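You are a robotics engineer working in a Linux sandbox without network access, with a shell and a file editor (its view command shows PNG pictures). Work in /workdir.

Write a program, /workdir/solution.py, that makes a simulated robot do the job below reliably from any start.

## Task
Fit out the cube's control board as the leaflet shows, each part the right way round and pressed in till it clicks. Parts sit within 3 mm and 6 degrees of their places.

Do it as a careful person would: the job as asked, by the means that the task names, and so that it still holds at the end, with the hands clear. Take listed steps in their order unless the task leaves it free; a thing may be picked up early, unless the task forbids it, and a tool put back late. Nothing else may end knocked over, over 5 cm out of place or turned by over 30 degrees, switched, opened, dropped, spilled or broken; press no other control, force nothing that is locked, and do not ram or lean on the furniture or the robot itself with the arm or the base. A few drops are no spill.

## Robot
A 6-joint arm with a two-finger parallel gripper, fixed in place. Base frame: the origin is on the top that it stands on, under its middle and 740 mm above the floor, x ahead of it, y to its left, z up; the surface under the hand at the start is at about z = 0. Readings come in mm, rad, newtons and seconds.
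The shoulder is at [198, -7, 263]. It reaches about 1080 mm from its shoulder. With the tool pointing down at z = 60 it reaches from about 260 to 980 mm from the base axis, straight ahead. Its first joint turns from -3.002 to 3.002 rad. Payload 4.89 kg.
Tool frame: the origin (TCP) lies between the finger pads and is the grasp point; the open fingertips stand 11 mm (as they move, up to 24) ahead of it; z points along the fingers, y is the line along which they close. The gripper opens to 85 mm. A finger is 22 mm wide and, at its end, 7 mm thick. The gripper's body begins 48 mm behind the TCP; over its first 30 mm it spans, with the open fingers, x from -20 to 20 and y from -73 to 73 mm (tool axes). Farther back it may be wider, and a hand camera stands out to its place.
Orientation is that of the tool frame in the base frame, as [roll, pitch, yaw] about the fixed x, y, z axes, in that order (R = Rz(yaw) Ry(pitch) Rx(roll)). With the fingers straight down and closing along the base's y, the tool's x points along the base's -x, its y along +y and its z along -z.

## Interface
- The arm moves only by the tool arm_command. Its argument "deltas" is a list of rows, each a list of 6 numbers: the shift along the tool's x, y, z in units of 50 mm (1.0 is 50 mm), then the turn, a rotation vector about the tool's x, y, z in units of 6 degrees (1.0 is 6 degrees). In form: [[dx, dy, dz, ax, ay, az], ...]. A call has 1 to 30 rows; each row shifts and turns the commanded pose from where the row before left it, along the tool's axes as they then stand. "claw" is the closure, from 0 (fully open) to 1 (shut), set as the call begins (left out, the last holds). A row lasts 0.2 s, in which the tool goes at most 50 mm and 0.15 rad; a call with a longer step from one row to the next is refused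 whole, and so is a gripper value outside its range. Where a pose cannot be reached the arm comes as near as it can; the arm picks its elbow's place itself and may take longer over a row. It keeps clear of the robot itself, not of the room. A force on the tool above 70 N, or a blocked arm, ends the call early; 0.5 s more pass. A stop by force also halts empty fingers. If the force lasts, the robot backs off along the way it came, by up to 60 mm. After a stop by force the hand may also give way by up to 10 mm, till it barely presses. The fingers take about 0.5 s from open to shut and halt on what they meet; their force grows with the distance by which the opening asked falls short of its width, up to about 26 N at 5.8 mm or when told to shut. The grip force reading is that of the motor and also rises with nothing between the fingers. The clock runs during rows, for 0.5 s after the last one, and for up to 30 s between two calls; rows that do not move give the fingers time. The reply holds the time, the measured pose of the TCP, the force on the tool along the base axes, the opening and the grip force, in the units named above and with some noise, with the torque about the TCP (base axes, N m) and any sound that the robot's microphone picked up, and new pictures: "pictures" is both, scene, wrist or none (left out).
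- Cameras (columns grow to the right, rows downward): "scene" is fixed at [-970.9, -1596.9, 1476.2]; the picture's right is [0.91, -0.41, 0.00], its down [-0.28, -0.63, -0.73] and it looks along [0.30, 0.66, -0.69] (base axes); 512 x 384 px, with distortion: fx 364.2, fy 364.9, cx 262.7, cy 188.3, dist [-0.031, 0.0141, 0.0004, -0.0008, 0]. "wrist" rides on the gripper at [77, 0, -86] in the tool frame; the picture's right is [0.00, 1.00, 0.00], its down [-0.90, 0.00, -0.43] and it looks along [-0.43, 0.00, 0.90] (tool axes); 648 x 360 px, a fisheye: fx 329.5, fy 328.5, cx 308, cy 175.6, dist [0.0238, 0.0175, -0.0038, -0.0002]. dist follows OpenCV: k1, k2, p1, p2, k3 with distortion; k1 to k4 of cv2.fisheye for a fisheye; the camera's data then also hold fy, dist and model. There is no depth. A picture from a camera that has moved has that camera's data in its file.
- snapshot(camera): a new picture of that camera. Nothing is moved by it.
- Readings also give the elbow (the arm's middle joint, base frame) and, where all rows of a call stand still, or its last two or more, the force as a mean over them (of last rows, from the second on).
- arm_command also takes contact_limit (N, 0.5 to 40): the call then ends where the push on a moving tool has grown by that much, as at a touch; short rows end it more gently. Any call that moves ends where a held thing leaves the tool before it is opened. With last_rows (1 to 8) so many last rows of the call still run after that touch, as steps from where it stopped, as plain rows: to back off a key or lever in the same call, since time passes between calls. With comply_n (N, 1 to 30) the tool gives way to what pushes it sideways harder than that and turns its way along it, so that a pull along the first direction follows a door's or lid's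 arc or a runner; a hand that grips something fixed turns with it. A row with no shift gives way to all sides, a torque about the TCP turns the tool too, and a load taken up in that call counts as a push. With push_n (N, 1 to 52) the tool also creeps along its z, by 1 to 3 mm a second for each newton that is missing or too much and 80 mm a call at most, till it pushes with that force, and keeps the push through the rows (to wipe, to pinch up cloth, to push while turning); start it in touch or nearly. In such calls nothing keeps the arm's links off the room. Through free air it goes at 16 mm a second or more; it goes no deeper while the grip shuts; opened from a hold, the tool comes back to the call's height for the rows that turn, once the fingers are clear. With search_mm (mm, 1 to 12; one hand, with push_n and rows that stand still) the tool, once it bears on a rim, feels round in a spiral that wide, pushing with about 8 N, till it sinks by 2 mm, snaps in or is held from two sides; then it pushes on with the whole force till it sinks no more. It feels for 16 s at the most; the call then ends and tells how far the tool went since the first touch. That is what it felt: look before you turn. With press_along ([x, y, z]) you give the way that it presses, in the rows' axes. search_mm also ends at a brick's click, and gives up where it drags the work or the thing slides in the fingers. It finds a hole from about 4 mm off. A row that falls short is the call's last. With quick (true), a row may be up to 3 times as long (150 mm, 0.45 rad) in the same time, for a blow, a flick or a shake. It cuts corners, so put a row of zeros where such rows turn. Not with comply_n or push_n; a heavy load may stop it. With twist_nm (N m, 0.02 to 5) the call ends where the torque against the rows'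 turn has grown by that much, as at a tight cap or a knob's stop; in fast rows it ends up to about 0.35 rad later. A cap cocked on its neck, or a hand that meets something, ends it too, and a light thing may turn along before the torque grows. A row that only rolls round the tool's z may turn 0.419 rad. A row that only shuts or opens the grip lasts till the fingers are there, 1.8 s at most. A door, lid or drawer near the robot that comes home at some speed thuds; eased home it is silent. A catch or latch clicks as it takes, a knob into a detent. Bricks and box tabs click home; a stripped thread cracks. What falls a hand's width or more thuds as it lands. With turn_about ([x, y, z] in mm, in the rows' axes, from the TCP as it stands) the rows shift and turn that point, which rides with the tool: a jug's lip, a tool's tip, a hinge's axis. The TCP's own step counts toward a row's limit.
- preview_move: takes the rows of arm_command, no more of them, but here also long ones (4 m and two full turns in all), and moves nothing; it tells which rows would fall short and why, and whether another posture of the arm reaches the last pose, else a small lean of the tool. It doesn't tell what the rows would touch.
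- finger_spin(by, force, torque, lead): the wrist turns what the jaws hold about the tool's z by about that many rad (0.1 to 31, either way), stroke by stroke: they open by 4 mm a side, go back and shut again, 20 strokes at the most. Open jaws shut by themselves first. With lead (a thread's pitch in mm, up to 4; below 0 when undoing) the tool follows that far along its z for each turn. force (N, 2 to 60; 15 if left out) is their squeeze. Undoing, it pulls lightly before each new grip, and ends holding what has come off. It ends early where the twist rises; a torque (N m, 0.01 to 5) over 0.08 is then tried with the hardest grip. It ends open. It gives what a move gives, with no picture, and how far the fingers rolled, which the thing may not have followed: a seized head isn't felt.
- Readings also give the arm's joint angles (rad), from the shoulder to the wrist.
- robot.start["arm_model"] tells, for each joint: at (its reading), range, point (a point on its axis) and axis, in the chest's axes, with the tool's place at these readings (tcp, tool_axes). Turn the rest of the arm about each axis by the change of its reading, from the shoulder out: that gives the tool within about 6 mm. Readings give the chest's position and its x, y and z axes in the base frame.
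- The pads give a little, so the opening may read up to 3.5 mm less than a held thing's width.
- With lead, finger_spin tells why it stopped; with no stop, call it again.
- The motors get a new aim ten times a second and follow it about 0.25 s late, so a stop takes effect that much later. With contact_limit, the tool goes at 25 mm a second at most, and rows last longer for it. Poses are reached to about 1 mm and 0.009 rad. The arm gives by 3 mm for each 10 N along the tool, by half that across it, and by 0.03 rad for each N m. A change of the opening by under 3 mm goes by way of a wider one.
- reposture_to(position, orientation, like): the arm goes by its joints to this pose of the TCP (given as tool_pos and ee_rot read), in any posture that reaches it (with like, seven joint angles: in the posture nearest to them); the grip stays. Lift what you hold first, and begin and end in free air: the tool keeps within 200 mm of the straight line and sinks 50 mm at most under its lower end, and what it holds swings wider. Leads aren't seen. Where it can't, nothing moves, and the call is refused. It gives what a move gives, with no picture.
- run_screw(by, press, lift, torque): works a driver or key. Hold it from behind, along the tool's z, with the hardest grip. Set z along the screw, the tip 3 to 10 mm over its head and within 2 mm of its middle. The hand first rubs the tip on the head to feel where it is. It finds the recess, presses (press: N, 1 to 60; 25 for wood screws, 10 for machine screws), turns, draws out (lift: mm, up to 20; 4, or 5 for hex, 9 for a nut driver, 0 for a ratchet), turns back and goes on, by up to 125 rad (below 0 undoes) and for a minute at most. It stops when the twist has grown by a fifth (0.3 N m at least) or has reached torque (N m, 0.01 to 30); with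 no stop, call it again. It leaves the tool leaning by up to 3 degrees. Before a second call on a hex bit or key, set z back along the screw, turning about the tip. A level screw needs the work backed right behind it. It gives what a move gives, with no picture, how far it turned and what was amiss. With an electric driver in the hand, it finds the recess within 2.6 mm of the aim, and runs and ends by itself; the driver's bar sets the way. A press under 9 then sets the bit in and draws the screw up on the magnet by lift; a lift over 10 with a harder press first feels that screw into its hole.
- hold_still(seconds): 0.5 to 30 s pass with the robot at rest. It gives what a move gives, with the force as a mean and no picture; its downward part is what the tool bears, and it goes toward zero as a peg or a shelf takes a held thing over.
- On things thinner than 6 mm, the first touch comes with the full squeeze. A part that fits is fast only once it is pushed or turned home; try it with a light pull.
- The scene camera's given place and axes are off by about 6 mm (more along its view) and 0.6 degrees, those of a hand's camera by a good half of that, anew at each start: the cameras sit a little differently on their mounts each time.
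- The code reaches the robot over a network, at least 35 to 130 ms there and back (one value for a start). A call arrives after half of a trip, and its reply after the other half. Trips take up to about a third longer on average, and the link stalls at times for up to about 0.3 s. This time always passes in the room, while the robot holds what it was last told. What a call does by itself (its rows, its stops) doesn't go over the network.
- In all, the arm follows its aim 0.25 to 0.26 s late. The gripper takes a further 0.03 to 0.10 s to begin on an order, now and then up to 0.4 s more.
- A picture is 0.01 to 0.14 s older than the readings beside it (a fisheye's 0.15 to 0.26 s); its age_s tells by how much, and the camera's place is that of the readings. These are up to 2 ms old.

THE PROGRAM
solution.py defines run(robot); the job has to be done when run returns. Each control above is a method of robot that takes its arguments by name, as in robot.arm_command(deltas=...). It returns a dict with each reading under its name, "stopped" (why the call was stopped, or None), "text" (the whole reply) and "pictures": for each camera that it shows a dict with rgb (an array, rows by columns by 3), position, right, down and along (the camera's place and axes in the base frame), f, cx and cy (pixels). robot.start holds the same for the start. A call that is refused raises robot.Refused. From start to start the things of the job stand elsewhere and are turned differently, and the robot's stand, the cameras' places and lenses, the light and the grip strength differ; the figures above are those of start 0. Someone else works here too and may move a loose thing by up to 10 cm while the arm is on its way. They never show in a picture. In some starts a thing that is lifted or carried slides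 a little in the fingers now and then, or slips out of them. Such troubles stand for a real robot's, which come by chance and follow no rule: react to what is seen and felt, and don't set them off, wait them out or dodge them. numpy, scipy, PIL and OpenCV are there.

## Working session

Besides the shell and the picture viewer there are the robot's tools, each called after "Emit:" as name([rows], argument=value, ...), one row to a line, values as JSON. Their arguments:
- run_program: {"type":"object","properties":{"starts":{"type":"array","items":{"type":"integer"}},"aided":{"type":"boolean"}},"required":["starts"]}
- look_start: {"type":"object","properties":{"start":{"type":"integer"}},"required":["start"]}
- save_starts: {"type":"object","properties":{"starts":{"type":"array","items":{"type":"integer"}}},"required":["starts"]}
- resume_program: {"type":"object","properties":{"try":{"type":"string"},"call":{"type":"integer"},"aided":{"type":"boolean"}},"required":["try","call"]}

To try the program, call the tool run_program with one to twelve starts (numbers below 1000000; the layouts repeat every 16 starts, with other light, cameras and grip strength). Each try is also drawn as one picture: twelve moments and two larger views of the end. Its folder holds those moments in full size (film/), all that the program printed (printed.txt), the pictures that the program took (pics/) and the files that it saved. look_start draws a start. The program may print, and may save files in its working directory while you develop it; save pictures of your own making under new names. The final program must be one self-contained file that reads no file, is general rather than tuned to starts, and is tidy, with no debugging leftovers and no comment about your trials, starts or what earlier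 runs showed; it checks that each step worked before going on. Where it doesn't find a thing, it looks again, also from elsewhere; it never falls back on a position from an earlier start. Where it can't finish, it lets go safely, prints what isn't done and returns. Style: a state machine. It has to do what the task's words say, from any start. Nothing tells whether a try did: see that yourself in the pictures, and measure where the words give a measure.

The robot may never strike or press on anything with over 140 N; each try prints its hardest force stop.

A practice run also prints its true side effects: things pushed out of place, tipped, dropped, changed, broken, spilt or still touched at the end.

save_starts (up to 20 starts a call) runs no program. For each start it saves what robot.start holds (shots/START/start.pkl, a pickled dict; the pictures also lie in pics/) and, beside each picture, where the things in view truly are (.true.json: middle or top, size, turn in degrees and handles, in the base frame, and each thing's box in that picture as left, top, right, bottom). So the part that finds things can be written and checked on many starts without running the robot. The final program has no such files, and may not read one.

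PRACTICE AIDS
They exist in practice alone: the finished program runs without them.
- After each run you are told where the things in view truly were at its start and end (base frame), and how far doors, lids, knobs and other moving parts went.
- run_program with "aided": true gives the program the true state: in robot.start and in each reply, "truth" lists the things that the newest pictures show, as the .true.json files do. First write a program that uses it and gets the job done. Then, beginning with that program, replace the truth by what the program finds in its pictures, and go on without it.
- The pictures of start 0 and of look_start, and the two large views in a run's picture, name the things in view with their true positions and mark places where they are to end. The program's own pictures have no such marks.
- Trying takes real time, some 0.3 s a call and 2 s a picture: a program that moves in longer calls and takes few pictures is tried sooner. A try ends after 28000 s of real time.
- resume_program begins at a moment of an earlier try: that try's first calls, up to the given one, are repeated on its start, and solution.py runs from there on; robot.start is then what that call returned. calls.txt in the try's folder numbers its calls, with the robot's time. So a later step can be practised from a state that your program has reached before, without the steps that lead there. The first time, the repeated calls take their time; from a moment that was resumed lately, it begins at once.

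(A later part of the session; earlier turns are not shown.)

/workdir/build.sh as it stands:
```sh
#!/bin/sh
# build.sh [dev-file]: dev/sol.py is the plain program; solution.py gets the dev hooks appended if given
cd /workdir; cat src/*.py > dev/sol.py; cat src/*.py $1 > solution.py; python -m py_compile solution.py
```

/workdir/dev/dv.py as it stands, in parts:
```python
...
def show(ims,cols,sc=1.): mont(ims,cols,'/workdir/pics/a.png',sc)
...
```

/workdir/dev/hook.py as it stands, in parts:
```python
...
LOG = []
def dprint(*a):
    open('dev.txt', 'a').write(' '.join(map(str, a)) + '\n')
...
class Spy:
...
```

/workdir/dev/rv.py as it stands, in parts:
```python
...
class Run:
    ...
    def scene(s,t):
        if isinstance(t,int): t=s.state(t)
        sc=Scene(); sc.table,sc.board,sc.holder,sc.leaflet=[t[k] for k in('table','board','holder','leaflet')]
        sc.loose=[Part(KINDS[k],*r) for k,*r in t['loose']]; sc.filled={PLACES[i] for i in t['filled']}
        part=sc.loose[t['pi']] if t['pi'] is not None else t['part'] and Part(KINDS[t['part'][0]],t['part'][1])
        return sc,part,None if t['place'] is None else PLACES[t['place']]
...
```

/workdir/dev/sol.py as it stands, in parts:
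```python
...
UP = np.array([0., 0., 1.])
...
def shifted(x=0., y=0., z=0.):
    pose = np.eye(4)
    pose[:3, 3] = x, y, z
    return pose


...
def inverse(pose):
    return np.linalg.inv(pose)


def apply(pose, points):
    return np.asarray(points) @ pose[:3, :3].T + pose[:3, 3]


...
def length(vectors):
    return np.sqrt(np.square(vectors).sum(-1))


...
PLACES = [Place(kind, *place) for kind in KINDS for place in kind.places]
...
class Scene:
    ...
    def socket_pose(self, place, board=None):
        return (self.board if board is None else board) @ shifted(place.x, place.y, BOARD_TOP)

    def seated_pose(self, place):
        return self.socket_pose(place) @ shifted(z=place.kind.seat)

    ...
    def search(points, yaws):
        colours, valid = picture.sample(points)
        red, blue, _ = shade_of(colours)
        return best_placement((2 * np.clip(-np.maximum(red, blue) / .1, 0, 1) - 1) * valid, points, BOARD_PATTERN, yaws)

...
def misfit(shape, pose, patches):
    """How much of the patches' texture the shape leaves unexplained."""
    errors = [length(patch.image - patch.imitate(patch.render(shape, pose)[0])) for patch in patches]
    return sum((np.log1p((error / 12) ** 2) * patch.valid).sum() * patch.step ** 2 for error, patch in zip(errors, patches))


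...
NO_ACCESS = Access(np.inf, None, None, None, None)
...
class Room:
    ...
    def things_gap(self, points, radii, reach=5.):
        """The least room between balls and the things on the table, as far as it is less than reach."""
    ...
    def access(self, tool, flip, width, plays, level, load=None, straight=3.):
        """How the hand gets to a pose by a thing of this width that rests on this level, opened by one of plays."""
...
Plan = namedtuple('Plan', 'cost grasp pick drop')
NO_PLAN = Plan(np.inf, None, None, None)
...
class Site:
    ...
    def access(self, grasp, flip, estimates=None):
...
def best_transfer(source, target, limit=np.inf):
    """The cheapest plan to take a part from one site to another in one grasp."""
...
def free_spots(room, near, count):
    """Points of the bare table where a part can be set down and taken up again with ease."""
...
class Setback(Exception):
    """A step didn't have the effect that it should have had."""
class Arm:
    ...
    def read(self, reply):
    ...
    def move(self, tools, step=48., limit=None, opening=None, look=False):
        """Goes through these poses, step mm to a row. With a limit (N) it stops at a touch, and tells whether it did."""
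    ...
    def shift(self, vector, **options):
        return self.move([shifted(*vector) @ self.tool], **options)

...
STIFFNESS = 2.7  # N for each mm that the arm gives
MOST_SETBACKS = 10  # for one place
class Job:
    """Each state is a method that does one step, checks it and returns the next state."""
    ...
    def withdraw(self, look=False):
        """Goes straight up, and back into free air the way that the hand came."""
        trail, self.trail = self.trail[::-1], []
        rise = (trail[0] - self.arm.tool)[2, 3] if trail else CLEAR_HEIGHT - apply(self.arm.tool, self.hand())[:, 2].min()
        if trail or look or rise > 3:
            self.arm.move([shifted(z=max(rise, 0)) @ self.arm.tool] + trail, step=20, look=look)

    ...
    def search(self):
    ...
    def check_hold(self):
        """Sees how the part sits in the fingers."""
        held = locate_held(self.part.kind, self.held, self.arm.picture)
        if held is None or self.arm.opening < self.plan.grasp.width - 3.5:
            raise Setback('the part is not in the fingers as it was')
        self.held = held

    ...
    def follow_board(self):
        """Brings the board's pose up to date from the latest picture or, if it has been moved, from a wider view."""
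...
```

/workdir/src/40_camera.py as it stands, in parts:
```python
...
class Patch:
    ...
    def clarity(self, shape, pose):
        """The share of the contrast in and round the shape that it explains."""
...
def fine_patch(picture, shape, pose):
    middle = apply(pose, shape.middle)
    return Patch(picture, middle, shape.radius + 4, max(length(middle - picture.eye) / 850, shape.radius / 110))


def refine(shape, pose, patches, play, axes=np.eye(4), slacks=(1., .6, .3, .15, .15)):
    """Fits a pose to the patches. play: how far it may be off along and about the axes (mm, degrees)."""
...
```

```bash
cd /workdir; cat > dev/ed.py <<'E'
import re
class F:
    def __init__(s,n):
        import glob; s.p=n if '/' in n else glob.glob(f'/workdir/src/{n}*')[0]; s.s=open(s.p).read()
    def __enter__(s): return s
    def __exit__(s,*a):
        if a[0] is None: open(s.p,'w').write(s.s)
    def r(s,a,b):
        assert a in s.s,('missing',a); s.s=s.s.replace(a,b)
    def fn(s,name,new):
        """replace a def/class (any indent) by new text"""
        m=re.search(r'^( *)(def|class) '+name+r'\b.*\n(?:(?:\1 +.*)?\n)*',s.s,re.M); assert m,name
        old=m.group(0); tail=old[len(old.rstrip('\n')):]
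        s.s=s.s[:m.start()]+(new.strip('\n')+tail if new.strip() else '')+s.s[m.end():]
E
cd dev; python - <<'E'
from ed import F
with F('50') as f:
    f.fn('locate_held','''
def locate_held(kind, held, picture, least_slide):
    """The pose in the tool frame of a part that was last held like this, or None if it doesn't show."""
    shape, tool = kind.shape, picture.tool
    patch = fine_patch(picture, shape, tool @ held)
    pose = refine(shape, tool @ held, [patch], (1, 0, 1, 0, 0, 0), tool)
    if length((pose - tool @ held)[:3, 3]) < least_slide:
        return held
    return inverse(tool) @ pose if patch.clarity(shape, pose) > .4 else None
''')
    f.fn('stands_in_socket','''
def stands_in_socket(scene, place, picture):
    shape, expected = place.kind.shape, shifted(z=2) @ scene.seated_pose(place)
    patch = fine_patch(picture, shape, expected)
    pose = refine(shape, expected, [patch], (.5, .5, 2, 0, 0, 0))
    return misfit(shape, pose, [patch]) < misfit(place.kind.socket, scene.socket_pose(place), [patch])
''')
with F('60') as f:
    f.r("if awkward < np.inf and min(self.things_gap(apply(pose, points), radii) for pose in tools[1:-4]) > .8:","if awkward < np.inf and (not out or min(self.things_gap(apply(pose, points), radii) for pose in tools[1:-4]) > .8):")
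with F('70') as f:
    f.r('''        drop = target.access(grasp, flip, there)
        if grasp.cost + drop.cost + here.min() < min(best.cost, limit):
            pick = source.access(grasp, flip, here)
            best = min(best, Plan(grasp.cost + pick.cost + drop.cost, grasp, pick, drop), key=lambda plan: plan.cost)
''','''        known, its = (source, here) if len(source.accesses) > len(target.accesses) else (target, there)
        if estimate - its.min() + known.access(grasp, flip, its).cost < min(best.cost, limit):
            pick, drop = source.access(grasp, flip, here), target.access(grasp, flip, there)
            best = min(best, Plan(grasp.cost + pick.cost + drop.cost, grasp, pick, drop), key=lambda plan: plan.cost)
''')
    f.r("spots = free_spots(room, (part.middle + socket.poses[0, :3, 3]) / 2, 3) if least > 2.5 else []","""liftable = least < np.inf or best_transfer(source, source) is not NO_PLAN
    spots = free_spots(room, (part.middle + socket.poses[0, :3, 3]) / 2, 3) if least > 2.5 and liftable else []""")
    f.r("key=lambda rest: (not any(rest is other for other in same), -rest[2, 2])","key=lambda rest: -rest[2, 2] - .5 * any(rest is other for other in same)")
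    f.r("detour = 30 - 10 * rest[2, 2] if rest[2, 2] > part.pose[2, 2] + .3 else np.inf","detour = 60 - 10 * rest[2, 2] if rest[2, 2] > part.pose[2, 2] + .3 else np.inf")
with F('20') as f: f.r("places, (0, 0, 24), top_heavy=True)","places, (0, 0, 24))")
with F('80') as f:
    f.r('''    def look(self):''','''    def feel_in(self, force, reach):
        """Presses downward and feels round till what the hand holds sinks in."""
        self.read(self.robot.arm_command(deltas=[[0.] * 6] * 3, push_n=float(force), search_mm=float(reach), press_along=(-self.tool[2, :3]).tolist()))

    def look(self):''')
with F('90') as f:
    f.r("        self.check_hold()\n        return self.carry","        self.check_hold(1 if grasp.height else 0)\n        return self.carry")
    f.r("def check_hold(self):","def check_hold(self, least_slide=1.):"); f.r("self.held, self.arm.picture)","self.held, self.arm.picture, least_slide)")
    f.r('''        for attempt in range(12):
            aim = shifted(*offsets[(fits @ belief).argmax()]) @ at_rim
            arm.move([shifted(z=1.5) @ aim, shifted(z=-3.5) @ aim], step=.8, limit=3)
            if (at_rim - arm.tool)[2, 3] > 2.2:
                break
''','''        for attempt in range(3 if FEEL else 7):
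            aim, force = shifted(*offsets[(fits @ belief).argmax()]) @ at_rim, 12 if kind.stiff else 8
            if FEEL:
                arm.move([shifted(z=1.5) @ aim, shifted(z=-6) @ aim], step=1, limit=3)
                if (at_rim - arm.tool)[2, 3] < 4:
                    arm.feel_in(force + 2, 2 + attempt)
            else:
                arm.move([shifted(z=1.5) @ aim, shifted(z=1 - kind.travel - force / STIFFNESS) @ aim], step=1, limit=force)
            if arm.latched or (at_rim - arm.tool)[2, 3] > 3.5:
                break
''')
    f.r("+ 1.5, 1.5))","+ 1.5, 1.5) + UP * arm.force[2] / STIFFNESS)")
    f.r('''        if not arm.latched and not kind.stiff:
            arm.shift(-UP * ((arm.tool - access.tool)[2, 3] + 10 / STIFFNESS), step=1, limit=10)
''','')
    f.r("MOST_SETBACKS = 10","FEEL = False\nMOST_SETBACKS = 10")
    f.r('''        self.follow_board()
        if not stands_in_socket(scene, place, self.arm.picture):
''','''        if not self.arm.latched and not stands_in_socket(scene, place, self.arm.picture):
''')
    f.r("        self.withdraw(look=True)\n        return self.check","        self.withdraw(look=not self.arm.latched)\n        return self.check")
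    f.r("        self.withdraw(look=True)\n        if not arm.latched","        self.withdraw(look=not arm.latched)\n        if not arm.latched")
    f.r('''            if access is NO_ACCESS:
                raise Setback('the socket cannot be reached with the part held like this')
''','''            if access is NO_ACCESS:
                raise Setback('the socket cannot be reached with the part held like this')
''')
with F('/workdir/dev/hook.py') as f:
    f.r("    job = Job(Spy(robot))\n","    job = Job(Spy(robot))\n    globals().update(FEEL=int(robot.start['pictures']['wrist']['cx'] * 10) % 2, MOST_SETBACKS=5); dprint('FEEL', FEEL)\n")
    f.r("        sc = self.scene\n","        sc = self.scene\n        if LOG[-1]['t'] > TMAX or time.process_time() > TMAX / 2: raise SystemError('time')\n")
    f.r("ONLY = None","ONLY = None; TMAX = 1500; T0 = time.time(); real_print = print\ndef print(*a): dprint('PRINT', *a)")
    f.r("except Exception: print(traceback.format_exc()[-900:])","except Exception: real_print(traceback.format_exc()[-400:])")
    f.r("    print('calls', len(LOG),","    real_print('open', [i for i, p in enumerate(PLACES) if p not in job.scene.filled], 'real', round(time.time() - T0), 'calls', len(LOG),")
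    f.r("if a.startswith('out of')] or '')","if a.startswith('out of') or 'search_mm' in k and isinstance(v, str) and a not in ('text', 'heard', 'stopped') and 'joints' not in a] or '')")
E
cd ..; ./build.sh dev/hook.py
```

```text
(no output)
```

Emit:
run_program(starts=[1,2,4,5,6,10], aided=true)

```text
start 1: the program ran to its end; ended at 1335 s after 424 calls; force stops 0; side effects: none; picture: runs/015_start1/film.png
truly, at the start (base frame, mm): control board middle [300.0, 420.0, 19.0], turned -90.0 degrees; black processor module middle [372.0, 769.0, 7.0], turned -88.0 degrees; green regulator module middle [253.0, 832.0, 11.0], turned -173.0 degrees; blue radio module middle [350.0, 857.0, 7.0], turned 6.0 degrees; white display module middle [513.0, 742.0, 8.0], turned 102.0 degrees; red driver module middle [309.0, 617.0, 13.0], turned 3.0 degrees; red driver module middle [393.0, 638.0, 13.0], turned -12.0 degrees; red driver module middle [306.0, 705.0, 13.0], turned 76.0 degrees; yellow fuse middle [252.0, 156.0, 16.0], turned 114.0 degrees; green terminal block middle [486.0, 42.0, 12.0], turned -7.0 degrees; green terminal block middle [388.0, 140.0, 7.0], turned -79.0 degrees; orange terminal block middle [507.0, 134.0, 7.0], turned 123.0 degrees; teal relay middle [425.0, 14.0, 13.0], turned 44.0 degrees; grey knob middle [395.0, 221.0, 8.0], turned 144.0 degrees; grey knob middle [517.0, 173.0, 8.0], turned 122.0 degrees; leaflet middle [559.0, 420.0, 133.0], turned -90.0 degrees
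truly, at the end (base frame, mm): control board middle [299.0, 420.0, 19.0], turned -90.0 degrees; black processor module middle [285.0, 348.0, 24.0], turned -90.0 degrees; green regulator module middle [311.0, 398.0, 28.0], turned -91.0 degrees; purple gyro module middle [565.0, 687.0, 7.0], turned 106.0 degrees; blue radio module middle [346.0, 299.0, 24.0], turned -90.0 degrees; white display module middle [252.0, 301.0, 24.0], turned -90.0 degrees; red driver module middle [291.0, 496.0, 29.0], turned -90.0 degrees; red driver module middle [291.0, 450.0, 29.0], turned -90.0 degrees; red driver module middle [291.0, 542.0, 29.0], turned -90.0 degrees; yellow fuse middle [335.0, 542.0, 27.0], turned 89.0 degrees; yellow fuse middle [335.0, 496.0, 27.0], turned 87.0 degrees; yellow fuse middle [305.0, 425.0, 19.0], turned 87.0 degrees; green terminal block middle [366.0, 450.0, 29.0], turned -90.0 degrees; green terminal block middle [366.0, 542.0, 29.0], turned -90.0 degrees; green terminal block middle [366.0, 496.0, 29.0], turned -90.0 degrees; orange terminal block middle [366.0, 398.0, 29.0], turned -90.0 degrees
open [1, 10] real 1457 calls 425 t 1335.2 cpu 178

start 2: the program ran to its end; ended at 274 s after 52 calls; force stops 0; side effects: none; picture: runs/015_start2/film.png
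truly, at the start (base frame, mm): control board middle [540.0, -262.0, 19.0], turned 45.0 degrees; black processor module middle [548.0, 51.0, 7.0], turned 76.0 degrees; green regulator module middle [328.0, 44.0, 11.0], turned -119.0 degrees; purple gyro module middle [432.0, 216.0, 7.0], turned -24.0 degrees; blue radio module middle [474.0, 297.0, 7.0], turned -21.0 degrees; white display module middle [247.0, -5.0, 8.0], turned -54.0 degrees; red driver module middle [410.0, 4.0, 13.0], turned 177.0 degrees; red driver module middle [331.0, -102.0, 13.0], turned -2.0 degrees; red driver module middle [392.0, -129.0, 13.0], turned 153.0 degrees; yellow fuse middle [911.0, -220.0, 2.0], turned -29.0 degrees; yellow fuse middle [596.0, -518.0, 2.0], turned -20.0 degrees; green terminal block middle [883.0, -251.0, 12.0], turned 97.0 degrees; green terminal block middle [888.0, -386.0, 7.0], turned -158.0 degrees; green terminal block middle [731.0, -215.0, 7.0], turned -77.0 degrees; orange terminal block middle [619.0, 16.0, 7.0], turned -162.0 degrees; teal relay middle [824.0, -219.0, 13.0], turned 50.0 degrees
truly, at the end (base frame, mm): control board middle [540.0, -262.0, 19.0], turned 45.0 degrees; black processor module middle [548.0, 51.0, 7.0], turned 76.0 degrees; green regulator module middle [328.0, 44.0, 11.0], turned -119.0 degrees; white display module middle [247.0, -5.0, 8.0], turned -54.0 degrees; red driver module middle [410.0, 4.0, 13.0], turned 177.0 degrees; red driver module middle [331.0, -102.0, 13.0], turned -2.0 degrees; red driver module middle [392.0, -129.0, 13.0], turned 153.0 degrees; yellow fuse middle [911.0, -220.0, 2.0], turned -29.0 degrees; yellow fuse middle [634.0, -403.0, 2.0], turned -23.0 degrees; green terminal block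 middle [883.0, -251.0, 12.0], turned 97.0 degrees; green terminal block middle [888.0, -386.0, 7.0], turned -158.0 degrees; green terminal block middle [731.0, -215.0, 7.0], turned -77.0 degrees; teal relay middle [824.0, -219.0, 13.0], turned 50.0 degrees; grey knob middle [926.0, -306.0, 8.0], turned -4.0 degrees; grey knob middle [591.0, -56.0, 8.0], turned 3.0 degrees; grey knob middle [585.0, -422.0, 8.0], turned -143.0 degrees
open [0, 1, 2, 3, 4, 5, 6, 7, 8, 9, 10, 11, 12, 13, 14, 15, 16, 17, 18] real 311 calls 53 t 273.9 cpu 69

start 4: the program ran to its end; ended at 937 s after 322 calls; force stops 0; side effects: none; picture: runs/015_start4/film.png
truly, at the start (base frame, mm): control board middle [480.0, 300.0, 19.0], turned 0.0 degrees; black processor module middle [271.0, 322.0, 7.0], turned -13.0 degrees; green regulator module middle [215.0, 230.0, 11.0], turned 168.0 degrees; purple gyro module middle [197.0, 419.0, 7.0], turned -36.0 degrees; blue radio module middle [73.0, 360.0, 7.0], turned 89.0 degrees; white display module middle [53.0, 423.0, 8.0], turned 38.0 degrees; red driver module middle [69.0, 244.0, 13.0], turned 115.0 degrees; red driver module middle [274.0, 206.0, 13.0], turned -147.0 degrees; red driver module middle [465.0, 120.0, 13.0], turned 163.0 degrees; yellow fuse middle [515.0, 427.0, 2.0], turned -123.0 degrees; yellow fuse middle [543.0, 123.0, 2.0], turned 21.0 degrees; yellow fuse middle [747.0, 319.0, 12.0], turned 10.0 degrees; green terminal block middle [704.0, 73.0, 12.0], turned 51.0 degrees; green terminal block middle [760.0, 92.0, 12.0], turned -138.0 degrees; green terminal block middle [789.0, 206.0, 7.0], turned -67.0 degrees; orange terminal block middle [486.0, 62.0, 7.0], turned -60.0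 degrees
truly, at the end (base frame, mm): control board middle [480.0, 299.0, 19.0], turned 0.0 degrees; black processor module middle [552.0, 286.0, 24.0], turned 0.0 degrees; green regulator module middle [501.0, 312.0, 28.0], turned 0.0 degrees; purple gyro module middle [502.0, 246.0, 23.0], turned 0.0 degrees; blue radio module middle [600.0, 346.0, 24.0], turned 1.0 degrees; white display module middle [599.0, 252.0, 24.0], turned 1.0 degrees; red driver module middle [450.0, 291.0, 29.0], turned 0.0 degrees; red driver module middle [358.0, 290.0, 29.0], turned 0.0 degrees; red driver module middle [404.0, 291.0, 29.0], turned 0.0 degrees; yellow fuse middle [357.0, 334.0, 27.0], turned -179.0 degrees; yellow fuse middle [404.0, 335.0, 27.0], turned 180.0 degrees; green terminal block middle [403.0, 366.0, 29.0], turned 1.0 degrees; green terminal block middle [357.0, 365.0, 29.0], turned 0.0 degrees; teal relay middle [551.0, 362.0, 30.0], turned 1.0 degrees; grey knob middle [450.0, 241.0, 35.0], turned 101.0 degrees; grey knob middle [404.0, 241.0, 35.0], turned 65.0 degrees
open [10] real 1082 calls 323 t 937.1 cpu 125

start 5: the program ran to its end; ended at 1252 s after 381 calls; force stops 0; side effects: none; picture: runs/015_start5/film.png
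truly, at the start (base frame, mm): control board middle [516.0, -134.0, 19.0], turned -49.0 degrees; black processor module middle [344.0, 39.0, 7.0], turned 3.0 degrees; green regulator module middle [287.0, -27.0, 11.0], turned -171.0 degrees; purple gyro module middle [383.0, 107.0, 7.0], turned -67.0 degrees; blue radio module middle [370.0, 179.0, 7.0], turned -161.0 degrees; white display module middle [459.0, 125.0, 8.0], turned -130.0 degrees; red driver module middle [491.0, 177.0, 13.0], turned 169.0 degrees; red driver module middle [432.0, 313.0, 13.0], turned 4.0 degrees; red driver module middle [410.0, -225.0, 13.0], turned 20.0 degrees; yellow fuse middle [831.0, -389.0, 2.0], turned 12.0 degrees; yellow fuse middle [407.0, -357.0, 2.0], turned -71.0 degrees; yellow fuse middle [897.0, -239.0, 2.0], turned 176.0 degrees; green terminal block middle [846.0, -220.0, 12.0], turned 86.0 degrees; green terminal block middle [929.0, -132.0, 7.0], turned -146.0 degrees; green terminal block middle [537.0, -339.0, 7.0], turned 56.0 degrees; orange terminal block middle [716.0, -227.0, 7.0], turned -30.0 degrees
truly, at the end (base frame, mm): control board middle [515.0, -133.0, 19.0], turned -49.0 degrees; black processor module middle [552.0, -196.0, 24.0], turned -49.0 degrees; green regulator module middle [539.0, -141.0, 28.0], turned -49.0 degrees; purple gyro module middle [489.0, -185.0, 23.0], turned -49.0 degrees; blue radio module middle [630.0, -193.0, 24.0], turned -48.0 degrees; white display module middle [558.0, -254.0, 24.0], turned -48.0 degrees; red driver module middle [489.0, -116.0, 29.0], turned -49.0 degrees; red driver module middle [428.0, -47.0, 29.0], turned -49.0 degrees; red driver module middle [459.0, -81.0, 29.0], turned -49.0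 degrees; yellow fuse middle [461.0, -18.0, 27.0], turned -50.0 degrees; yellow fuse middle [492.0, -52.0, 27.0], turned -50.0 degrees; yellow fuse middle [663.0, -359.0, 16.0], turned 80.0 degrees; green terminal block middle [515.0, -31.0, 29.0], turned -49.0 degrees; green terminal block middle [929.0, -132.0, 7.0], turned -146.0 degrees; green terminal block middle [485.0, 3.0, 29.0], turned -49.0 degrees; orange terminal block middle [580.0, -105.0, 29.0], turned -48.0 degrees
open [10, 13, 14] real 1413 calls 382 t 1251.9 cpu 206

start 6: the program ran to its end; ended at 1108 s after 356 calls; force stops 0; side effects: none; picture: runs/015_start6/film.png
truly, at the start (base frame, mm): control board middle [300.0, -430.0, 19.0], turned -90.0 degrees; black processor module middle [317.0, -6.0, 7.0], turned -32.0 degrees; green regulator module middle [359.0, -118.0, 11.0], turned 127.0 degrees; purple gyro module middle [228.0, -178.0, 7.0], turned -115.0 degrees; blue radio module middle [487.0, -5.0, 7.0], turned 154.0 degrees; white display module middle [392.0, -33.0, 8.0], turned -15.0 degrees; red driver module middle [424.0, -129.0, 13.0], turned -80.0 degrees; red driver module middle [340.0, -202.0, 13.0], turned -46.0 degrees; red driver module middle [401.0, -197.0, 13.0], turned -128.0 degrees; yellow fuse middle [112.0, -375.0, 2.0], turned -98.0 degrees; yellow fuse middle [114.0, -536.0, 2.0], turned -43.0 degrees; yellow fuse middle [45.0, -593.0, 2.0], turned -111.0 degrees; green terminal block middle [411.0, -628.0, 12.0], turned 70.0 degrees; green terminal block middle [190.0, -529.0, 7.0], turned 43.0 degrees; green terminal block middle [350.0, -685.0, 7.0], turned -58.0 degrees; orange terminal block middle [379.0, -730.0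, 7.0], turned -177.0 degrees
truly, at the end (base frame, mm): control board middle [300.0, -430.0, 19.0], turned -90.0 degrees; black processor module middle [286.0, -502.0, 24.0], turned -90.0 degrees; green regulator module middle [312.0, -452.0, 29.0], turned -90.0 degrees; purple gyro module middle [228.0, -178.0, 7.0], turned -115.0 degrees; blue radio module middle [346.0, -551.0, 24.0], turned -91.0 degrees; white display module middle [252.0, -549.0, 24.0], turned -90.0 degrees; red driver module middle [292.0, -308.0, 29.0], turned -90.0 degrees; red driver module middle [292.0, -354.0, 29.0], turned -91.0 degrees; red driver module middle [292.0, -400.0, 29.0], turned -90.0 degrees; yellow fuse middle [336.0, -308.0, 27.0], turned 90.0 degrees; yellow fuse middle [336.0, -354.0, 27.0], turned 90.0 degrees; yellow fuse middle [336.0, -400.0, 27.0], turned 88.0 degrees; green terminal block middle [367.0, -400.0, 29.0], turned -91.0 degrees; green terminal block middle [367.0, -354.0, 29.0], turned -90.0 degrees; green terminal block middle [367.0, -308.0, 29.0], turned -90.0 degrees; orange terminal block middle [367.0, -452.0, 29.0], turned -90.0 degrees
open [1] real 1314 calls 357 t 1108.1 cpu 200

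start 10: the program ran to its end; ended at 1198 s after 311 calls; force stops 0; side effects: none; picture: runs/015_start10/film.png
truly, at the start (base frame, mm): control board middle [330.0, -394.0, 19.0], turned -88.0 degrees; black processor module middle [231.0, -152.0, 7.0], turned -86.0 degrees; green regulator module middle [384.0, -164.0, 11.0], turned -124.0 degrees; blue radio module middle [430.0, 69.0, 7.0], turned -60.0 degrees; white display module middle [399.0, -94.0, 8.0], turned 118.0 degrees; red driver module middle [368.0, 3.0, 13.0], turned -165.0 degrees; red driver module middle [339.0, 63.0, 13.0], turned 8.0 degrees; red driver module middle [94.0, -407.0, 13.0], turned 42.0 degrees; yellow fuse middle [409.0, -777.0, 2.0], turned -106.0 degrees; yellow fuse middle [395.0, -584.0, 2.0], turned -55.0 degrees; green terminal block middle [73.0, -684.0, 12.0], turned -52.0 degrees; green terminal block middle [94.0, -741.0, 7.0], turned 52.0 degrees; green terminal block middle [182.0, -611.0, 7.0], turned 74.0 degrees; teal relay middle [294.0, -803.0, 13.0], turned 59.0 degrees; grey knob middle [373.0, -641.0, 8.0], turned 22.0 degrees
truly, at the end (base frame, mm): control board middle [330.0, -394.0, 19.0], turned -88.0 degrees; black processor module middle [319.0, -466.0, 25.0], turned -88.0 degrees; green regulator module middle [343.0, -415.0, 28.0], turned -88.0 degrees; purple gyro module middle [277.0, -418.0, 23.0], turned -88.0 degrees; blue radio module middle [381.0, -513.0, 24.0], turned -88.0 degrees; white display module middle [287.0, -515.0, 24.0], turned -88.0 degrees; red driver module middle [318.0, -272.0, 29.0], turned -88.0 degrees; red driver module middle [320.0, -318.0, 29.0], turned -88.0 degrees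; red driver module middle [321.0, -364.0, 29.0], turned -88.0 degrees; yellow fuse middle [364.0, -317.0, 27.0], turned 92.0 degrees; yellow fuse middle [365.0, -363.0, 27.0], turned 92.0 degrees; yellow fuse middle [362.0, -271.0, 27.0], turned 90.0 degrees; green terminal block middle [395.0, -316.0, 29.0], turned -88.0 degrees; green terminal block middle [393.0, -270.0, 29.0], turned -88.0 degrees; green terminal block middle [182.0, -611.0, 7.0], turned 74.0 degrees; orange terminal block middle [398.0, -414.0, 29.0], turned -88.0 degrees
open [13] real 1460 calls 312 t 1197.9 cpu 350
```

```bash
cd /workdir && wc -l src/* && cat build.sh
```

```text
  122 src/10_geometry.py
  117 src/20_things.py
   52 src/25_colours.py
  137 src/30_body.py
  195 src/40_camera.py
  411 src/50_finding.py
  172 src/60_room.py
  187 src/70_grasps.py
   68 src/80_arm.py
  381 src/90_job.py
 1842 total
#!/bin/sh
# build.sh [dev-file]: dev/sol.py is the plain program; solution.py gets the dev hooks appended if given
cd /workdir; cat src/*.py > dev/sol.py; cat src/*.py $1 > solution.py; python -m py_compile solution.py
```

```bash
cd /workdir && cat src/90_job.py src/80_arm.py
```

```text
# ----------------------------------------------------------------------------- the state machine

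STIFFNESS = 2.7  # N for each mm that the arm gives
FEEL = False
MOST_SETBACKS = 10  # for one place


class Job:
    """Each state is a method that does one step, checks it and returns the next state."""

    def __init__(self, robot):
        self.arm, self.scene = Arm(robot), Scene()
        self.random = np.random.default_rng(0)
        self.overviews, self.close_ups, self.trail = [], [], []
        self.setbacks, self.tight = Counter(), TIGHT
        self.cells = self.unseen = self.place = self.part = self.plan = self.held = None
        self.to_socket, self.inspections = False, 0

    def run(self):
        state = self.orient
        while state:
            try:
                state = state()
            except (Setback, self.arm.robot.Refused) as setback:
                print(f'{state.__name__}: {setback}')
                self.setbacks[self.place] += 1
                state = self.recover if self.setbacks[self.place] < MOST_SETBACKS + 5 else self.finish

    # ---- moves that several states use

    def room(self):
        return Room(self.scene, self.arm.joints, self.part, self.tight)

    def hand(self, opening=None):
        """The outline of the hand, at its widest on the way to this opening, and of what it holds."""
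        outline = hand_outline(min(round(max(self.arm.opening, opening or 0)), 85))
        return outline if self.held is None else np.vstack([outline, apply(self.held, part_points(self.part.kind))])

    def view(self, tools, costs):
        """Takes a picture from the best of these poses."""
        opening = 85 if self.held is None else None
        route = self.room().route_to_best(tools, costs, self.hand(opening))
        if route is None:
            raise Setback('there is no free way to a place to look from')
        self.arm.move(route, opening=opening, look=True)
        return self.arm.picture

    def view_of(self, point, radius, distance, earlier=()):
        return self.view(*self.room().close_views(point, radius, distance, earlier))

    def approach(self, access, opening=None, look=True):
        """Goes through free air to where an access begins."""
        route = self.room().route(joints_for(shifted(*access.way[0]) @ access.tool, access.flip), self.hand(opening))
        if route is None:
            raise Setback('there is no free way')
        self.arm.move(route, opening=opening, look=look)
        if self.arm.joints[4] * access.flip < 0:
            raise Setback('the wrist is bent the wrong way')

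    def descend(self, access, tool, height):
        """Follows an access, ready to stop at a touch, till this high above the tool pose."""
        for shift in [*access.way[1:-2], height * UP]:
            self.trail.append(self.arm.tool)
            if self.arm.move([shifted(*shift) @ tool], step=5, limit=6):
                raise Setback('the hand met something on its way down')

    def withdraw(self, look=False):
        """Goes straight up, and back into free air the way that the hand came."""
        trail, self.trail = self.trail[::-1], []
        rise = (trail[0] - self.arm.tool)[2, 3] if trail else CLEAR_HEIGHT - apply(self.arm.tool, self.hand())[:, 2].min()
        if trail or look or rise > 3:
            self.arm.move([shifted(z=max(rise, 0)) @ self.arm.tool] + trail, step=20, look=look)

    def suspect(self, point):
        """Marks the table round a point as worth another look."""
        self.unseen = np.maximum(self.unseen, 4 * np.exp(-(length(self.cells[:, :2] - point[:2]) / 120) ** 2))

    def overview(self):
        """Takes a picture of as much of the unseen table as can be had; None if there is nothing left to see."""
        def share_seen(picture):
            return scene.in_sight(picture, self.cells) * np.clip((680 - length(self.cells - picture.eye)) / 200, 0, .9)

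        scene, arm, tools = self.scene, self.arm, []
        for cell in self.random.choice(self.cells, 1200, p=self.unseen / self.unseen.sum()):
            slant = twisted((0, 0, 0), (*self.random.normal(0, .35, 2), 0)) @ turned('z', self.random.uniform(0, 360))
            tools.append(shifted(*cell) @ slant @ POINTING_DOWN @ turned('y', 18) @ shifted(*-CAMERA[:3, 3]))
            tools[-1][:3, 3] += self.random.uniform(250, 520) * slant[:3, 2]
        room, tools = self.room(), np.array(tools)
        free = np.min([room.pose_costs(tools, flip, 85, -8) for flip in FLIPS], 0) < 4
        tools = tools[free & (apply_each(tools, hand_outline(85))[..., 2].min(1) > room.floor)][:120]
        gains = np.array([self.unseen @ share_seen(Picture(arm.picture.data, arm.lens, tool, posture_for(tool), 85)) for tool in tools])
        if gains.max(initial=0) < 1.5:
            return None
        picture = self.view(tools, 15 * (1 - gains / gains.max()))
        self.unseen *= 1 - share_seen(picture)
        return picture

    def take_in(self, picture):
        recheck_parts(self.scene, picture, self.part)
        spot_parts(self.scene, picture)

    # ---- the states

    def orient(self):
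        """Finds the table, and with it the wall, in the fixed camera's picture."""
        robot, scene = self.arm.robot, self.scene
        reply = robot.snapshot(camera='scene') if self.setbacks else robot.start
        scene.table = find_table(reply['pictures']['scene'])
        if scene.table is None:
            raise Setback('the table is not to be seen')
        cells = square(scene.table[:3, 3], 720, 20, 8).reshape(-1, 3)
        self.cells = cells[scene.on_table(cells, 20) & (STAND.gaps(cells + 76 * UP) > -10)]
        self.unseen = np.where(scene.on_table(self.cells, 90), 1, .3)
        return self.survey

    def survey(self):
        """Looks over the table from high up till the board and the leaflet are known."""
        scene, picture = self.scene, self.overview()
        if picture is None or len(self.overviews) > 20:
            self.unseen[:] = 1
            raise Setback('the board or the leaflet is not to be seen')
        self.overviews.append((picture, *find_board(picture)))
        pictures, boards, scores = zip(*self.overviews)
        if self.unseen.mean() > .16 and len(pictures) < 6 or max(scores) < .5:
            return self.survey
        scene.board, scene.leaflet = boards[np.argmax(scores)], find_leaflet(scene, pictures)
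        return self.survey if scene.leaflet is None else self.calibrate

    def calibrate(self):
        """Looks at the board from four sides to learn how the camera sits, then takes stock of the table."""
        scene, pictures = self.scene, []
        for x, y in ((-50, 10), (50, -10), (-50, -10), (50, 10)):
            pictures.append(self.view_of(apply(scene.board, (x, y, BOARD_TOP)), 60, 185, pictures))
        board = fit_board(scene, pictures, calibrate=True)
        if board is None:
            scene.board = find_board(pictures[-1])[0]
            raise Setback('the views of the board do not agree')
        overviews = [picture for picture, _, _ in self.overviews]
        scene.board, leaflet, holder = board, find_leaflet(scene, overviews + pictures), find_holder(scene, overviews)
        if leaflet is not None:
            scene.leaflet = leaflet
        if holder is not None:
            pictures.append(self.view_of(holder[:3, 3], 50, 250))
            scene.holder = fit_holder(holder, pictures[-1])
        for picture in overviews + pictures:
            self.take_in(picture)
        return self.choose

    def choose(self):
        """Takes the next place of the leaflet's order, and a part for it."""
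        scene, self.part, self.close_ups = self.scene, None, []
        self.place = next((place for place in PLACES if place not in scene.filled and self.setbacks[place] < MOST_SETBACKS), None)
        if self.place is None:
            return self.inspect
        parts = [part for part in scene.loose if part.kind is self.place.kind]
        if not parts:
            return self.search
        self.part = min(parts, key=lambda part: 30 * self.setbacks[part] - scene.room_round(part))
        return self.look

    def search(self):
        picture = self.overview()
        if picture is None or self.unseen.mean() < .01:
            self.unseen[:] = 1
            self.setbacks[self.place] += 4
            raise Setback(f'no {self.place.kind.name} is to be seen')
        self.take_in(picture)
        return self.choose

    def look(self):
        """Sees from close by how the part lies, and what is round it."""
        part = self.part
        self.close_ups.append(self.view_of(part.middle, part.kind.shape.radius, 175, self.close_ups))
        self.locate()
        return self.make_plan

    def locate(self):
        """Fits the part to its close-ups; one that isn't there any more is forgotten."""
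        part, self.close_ups = self.part, self.close_ups[-3:]
        found = locate_part(self.scene, part, self.close_ups)
        if found.quality > .25:
            part.pose, part.doubt, part.area = found.pose, found.doubt, found.area
        else:
            self.scene.loose.remove(part)
            self.suspect(part.middle)
        self.take_in(self.close_ups[-1])
        if part not in self.scene.loose:
            raise Setback(f'the {part.kind.name} is not where it was seen')

    def make_plan(self):
        self.plan, self.to_socket = plan_transfer(self.room(), self.part, self.place)
        if self.plan is NO_PLAN:
            self.setbacks[self.place] += 2
            raise Setback(f'the {self.part.kind.name} cannot be grasped as it lies')
        return self.pick

    def pick(self):
        arm, part, grasp, access = self.arm, self.part, self.plan.grasp, self.plan.pick
        self.approach(access, access.opening)
        planned = part.pose
        self.close_ups.append(arm.picture)
        self.locate()
        if not same_pose(part.kind, part.pose, planned, 2, 5):
            self.setbacks[self.place] += .5
            return self.make_plan if self.setbacks[self.place] < MOST_SETBACKS else self.choose
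        tool = part.pose @ inverse(planned) @ access.tool
        self.descend(access, tool, 4)
        if grasp.height:
            arm.move([tool], step=2, limit=4)
        else:
            arm.move([shifted(z=-2) @ tool], step=.6, limit=2)
        if abs(arm.tool - tool)[2, 3] > 2:
            raise Setback('the fingers did not get down beside the part')
        arm.move([], opening=0)
        if not -3.5 < arm.opening - grasp.width < 1.5:
            arm.move([], opening=max(access.opening, arm.opening + 4))
            raise Setback('the fingers did not close on the part')
        self.scene.loose.remove(part)
        self.held = between_pads(part.kind, inverse(arm.tool) @ part.pose)
        self.withdraw(look=True)
        self.check_hold(1 if grasp.height else 0)
        return self.carry if self.to_socket else self.set_down

    def check_hold(self, least_slide=1.):
        """Sees how the part sits in the fingers."""
        held = locate_held(self.part.kind, self.held, self.arm.picture, least_slide)
        if held is None or self.arm.opening < self.plan.grasp.width - 3.5:
            raise Setback('the part is not in the fingers as it was')
        self.held = held

    def grasp_now(self):
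        return self.plan.grasp._replace(tool=inverse(self.held))

    def carry(self):
        """Brings the part over its socket, and sees whether the board and the part are still where they were."""
        for attempt in range(4):
            access = socket_site(self.room(), self.place).access(self.grasp_now(), np.sign(self.arm.joints[4]))
            if access is NO_ACCESS:
                raise Setback('the socket cannot be reached with the part held like this')
            start = shifted(*access.way[0]) @ access.tool
            if attempt and length((start - self.arm.tool)[:3, 3]) < 8 and angle_between(start, self.arm.tool) < 4:
                self.plan = self.plan._replace(drop=access)
                return self.insert
            self.approach(access)
            self.check_hold()
            self.follow_board()
        raise Setback('the part does not come to rest over its socket')

    def follow_board(self):
        """Brings the board's pose up to date from the latest picture or, if it has been moved, from a wider view."""
        def in_hand():
            return None if self.held is None else Part(self.part.kind, self.arm.tool @ self.held)

        scene, views = self.scene, []
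        board = track_board(scene, self.arm.picture, scene.board, in_hand())
        while board is None and len(views) < 3:
            views.append(self.view_of(scene.board[:3, 3], 100, 300, views))
            board = track_board(scene, views[-1], find_board(views[-1])[0], in_hand(), rough=True)
        if board is None:
            raise Setback('the board is not to be seen')
        scene.board = board

    def insert(self):
        """Feels for the socket's mouth with light touches, then pushes the part in."""
        arm, kind, access = self.arm, self.part.kind, self.plan.drop
        seat = self.scene.seated_pose(self.place)[2, 3]
        at_rim = shifted(z=seat + kind.travel - (access.tool @ self.held)[2, 3]) @ access.tool
        self.descend(access, at_rim, 2)
        arm.latched = False
        offsets = square((0, 0), 2.5, .25, 0).reshape(-1, 3)
        belief, fits = (1 + length(offsets) ** 2) ** -2, np.exp(-(cdist(offsets, offsets) / .7) ** 2)
        for attempt in range(3 if FEEL else 7):
            aim, force = shifted(*offsets[(fits @ belief).argmax()]) @ at_rim, 12 if kind.stiff else 8
            if FEEL:
                arm.move([shifted(z=1.5) @ aim, shifted(z=-6) @ aim], step=1, limit=3)
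                if (at_rim - arm.tool)[2, 3] < 4:
                    arm.feel_in(force + 2, 2 + attempt)
            else:
                arm.move([shifted(z=1.5) @ aim, shifted(z=1 - kind.travel - force / STIFFNESS) @ aim], step=1, limit=force)
            if arm.latched or (at_rim - arm.tool)[2, 3] > 3.5:
                break
            belief *= 1 - .9 * np.exp(-(length((offsets - (arm.tool - at_rim)[:3, 3])[:, :2]) / .7) ** 2)
            arm.shift(UP * max((at_rim - arm.tool)[2, 3] + 1.5, 1.5) + UP * arm.force[2] / STIFFNESS)
        else:
            raise Setback(f'the {kind.name} does not enter its socket')
        return self.release

    def let_go(self, opening):
        """Takes the load off the fingers, opens them and withdraws."""
        arm = self.arm
        if arm.force[2] > 4:
            arm.shift(UP * (arm.force[2] - 2.5) / STIFFNESS)
        self.part.pose, self.held = arm.tool @ self.held, None
        arm.move([], opening=opening)

    def release(self):
        self.let_go(self.plan.drop.opening)
        self.withdraw(look=not self.arm.latched)
        return self.check

    def set_down(self):
        """Lays the part on the table, where it can be grasped anew."""
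        arm, part = self.arm, self.part
        access = NO_ACCESS
        if not self.to_socket:
            stage = lying_site(self.room(), part.kind, self.plan.drop.tool @ inverse(self.plan.grasp.tool))
            access, self.to_socket = stage.access(self.grasp_now(), self.plan.drop.flip), True
        if access is NO_ACCESS:
            access = plan_set_down(self.room(), part.kind, self.grasp_now())
        if access is NO_ACCESS:
            raise Setback('there is no spot to lay the part on')
        self.approach(access, look=False)
        self.descend(access, access.tool, 4)
        arm.move([shifted(z=-5) @ access.tool], step=.6, limit=2)
        self.let_go(access.opening)
        part.doubt = 3
        self.scene.loose.append(part)
        self.withdraw()
        self.setbacks[self.place] += .5
        self.close_ups = []
        return self.look if self.setbacks[self.place] < MOST_SETBACKS else self.choose

    def check(self):
        """Sees whether the part stands in its socket; it is done once it has clicked."""
        scene, part, place = self.scene, self.part, self.place
        if not self.arm.latched and not stands_in_socket(scene, place, self.arm.picture):
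            part.doubt = 3
            scene.loose.append(part)
            raise Setback(f'the {part.kind.name} does not stand in its socket')
        if not self.arm.latched:
            return self.press
        scene.filled.add(place)
        print(f'The {part.kind.name} is in.')
        return self.choose

    def press(self):
        """Presses the part home with the shut fingertips, no harder than it takes."""
        arm, access = self.arm, plan_press(self.room(), self.place)
        if access is NO_ACCESS:
            raise Setback('there is no room to press the part home')
        self.approach(access, 0, look=False)
        self.descend(access, access.tool, self.place.kind.travel + 2)
        for force in (36, 40, 40) if self.place.kind.stiff else (12, 20, 30):
            arm.move([shifted(z=-force / STIFFNESS - 1) @ access.tool], step=1.2, limit=force)
            if arm.latched:
                break
        self.withdraw(look=not arm.latched)
        if not arm.latched:
            self.setbacks[self.place] += 3
        return self.check if self.setbacks[self.place] < MOST_SETBACKS else self.choose

    def recover(self):
        """Gets the hand empty and into free air."""
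        arm = self.arm
        self.setbacks[self.part] += self.part is not None
        if arm.fell_short:
            self.tight = min(self.tight + 4, ROOMY)
        if self.held is not None:
            arm.move([])
            if arm.opening < 3:
                self.suspect((arm.tool @ self.held)[:3, 3])
                self.held = None
        self.withdraw()
        if self.held is not None:
            return self.set_down
        if self.scene.table is None:
            return self.orient
        return self.survey if self.scene.leaflet is None else self.choose if self.scene.loose or self.scene.filled else self.calibrate

    def inspect(self):
        """Looks over the whole board once more."""
        return self.finish

    def finish(self):
        print('Not done:', [place.kind.name for place in PLACES if place not in self.scene.filled])


def run(robot):
    Job(robot).run()


# ------------------------------------------------------------------------------ moving the arm

class Setback(Exception):
    """A step didn't have the effect that it should have had."""


class Arm:
    """The robot's controls and its latest readings."""

    def __init__(self, robot):
        self.robot, self.lens, self.latched = robot, np.zeros(10), False
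        self.read(robot.start)

    def read(self, reply):
        self.tool = shifted(*reply['tool_pos'])
        self.tool[:3, :3] = Rotation.from_euler('xyz', reply['ee_rot']).as_matrix()
        readings = np.delete(reply['joint angles'], 2)
        joints = joints_for(self.tool, np.sign(readings[4]))
        self.joints = joints if abs(joints - readings).max() < .1 else readings
        self.opening, self.force = reply['grip_width'], np.array(reply.get('mean force', reply['ft_force']))
        self.stopped, self.fell_short = reply['stopped'], any(key.startswith('out of reach') for key in reply)
        heard = str(reply.get('heard', ''))
        if 'snap' in heard or 'pop' in heard:
            self.latched = heard.rfind('snap') > heard.rfind('pop')
        if 'wrist' in reply['pictures']:
            self.picture = Picture(reply['pictures']['wrist'], self.lens, self.tool, self.joints, self.opening)

    def rows_along(self, tools, step):
        rows, here = [], self.tool
        for tool in tools:
            change, here = inverse(here) @ tool, tool
            turn = Rotation.from_matrix(change[:3, :3]).as_rotvec()
            count = int(max(length(change[:3, 3]) / step, length(turn) / .148)) + 1
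            for i in range(count):
                shift = Rotation.from_rotvec(-turn * i / count).apply(change[:3, 3])
                rows.append((np.r_[shift / 50, np.degrees(turn) / 6] / count).tolist())
        return rows

    def move(self, tools, step=48., limit=None, opening=None, look=False):
        """Goes through these poses, step mm to a row. With a limit (N) it stops at a touch, and tells whether it did."""
        tools, options = list(tools), {}
        if limit:
            options['contact_limit'] = float(limit)
        if opening is not None:
            options['claw'] = float(np.clip(1 - opening / 85, 0, 1))
        while True:
            count = max(n for n in range(min(len(tools), 28) + 1) if len(self.rows_along(tools[:n], step)) <= 28)
            rows, tools = self.rows_along(tools[:max(count, 1)], step)[:28], tools[count:]
            if not tools and (look or not rows):
                rows += [[0.] * 6] * 2
            self.read(self.robot.arm_command(deltas=rows, pictures='wrist' if look and not tools else 'none', **options))
            if self.fell_short or self.stopped and not (limit and 'as much as was asked' in self.stopped):
                raise Setback(self.stopped or 'the arm fell short of a pose')
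            if self.stopped or not tools:
                return bool(self.stopped)

    def shift(self, vector, **options):
        return self.move([shifted(*vector) @ self.tool], **options)

    def feel_in(self, force, reach):
        """Presses downward and feels round till what the hand holds sinks in."""
        self.read(self.robot.arm_command(deltas=[[0.] * 6] * 3, push_n=float(force), search_mm=float(reach), press_along=(-self.tool[2, :3]).tolist()))

    def look(self):
        self.move([], look=True)
        return self.picture
```

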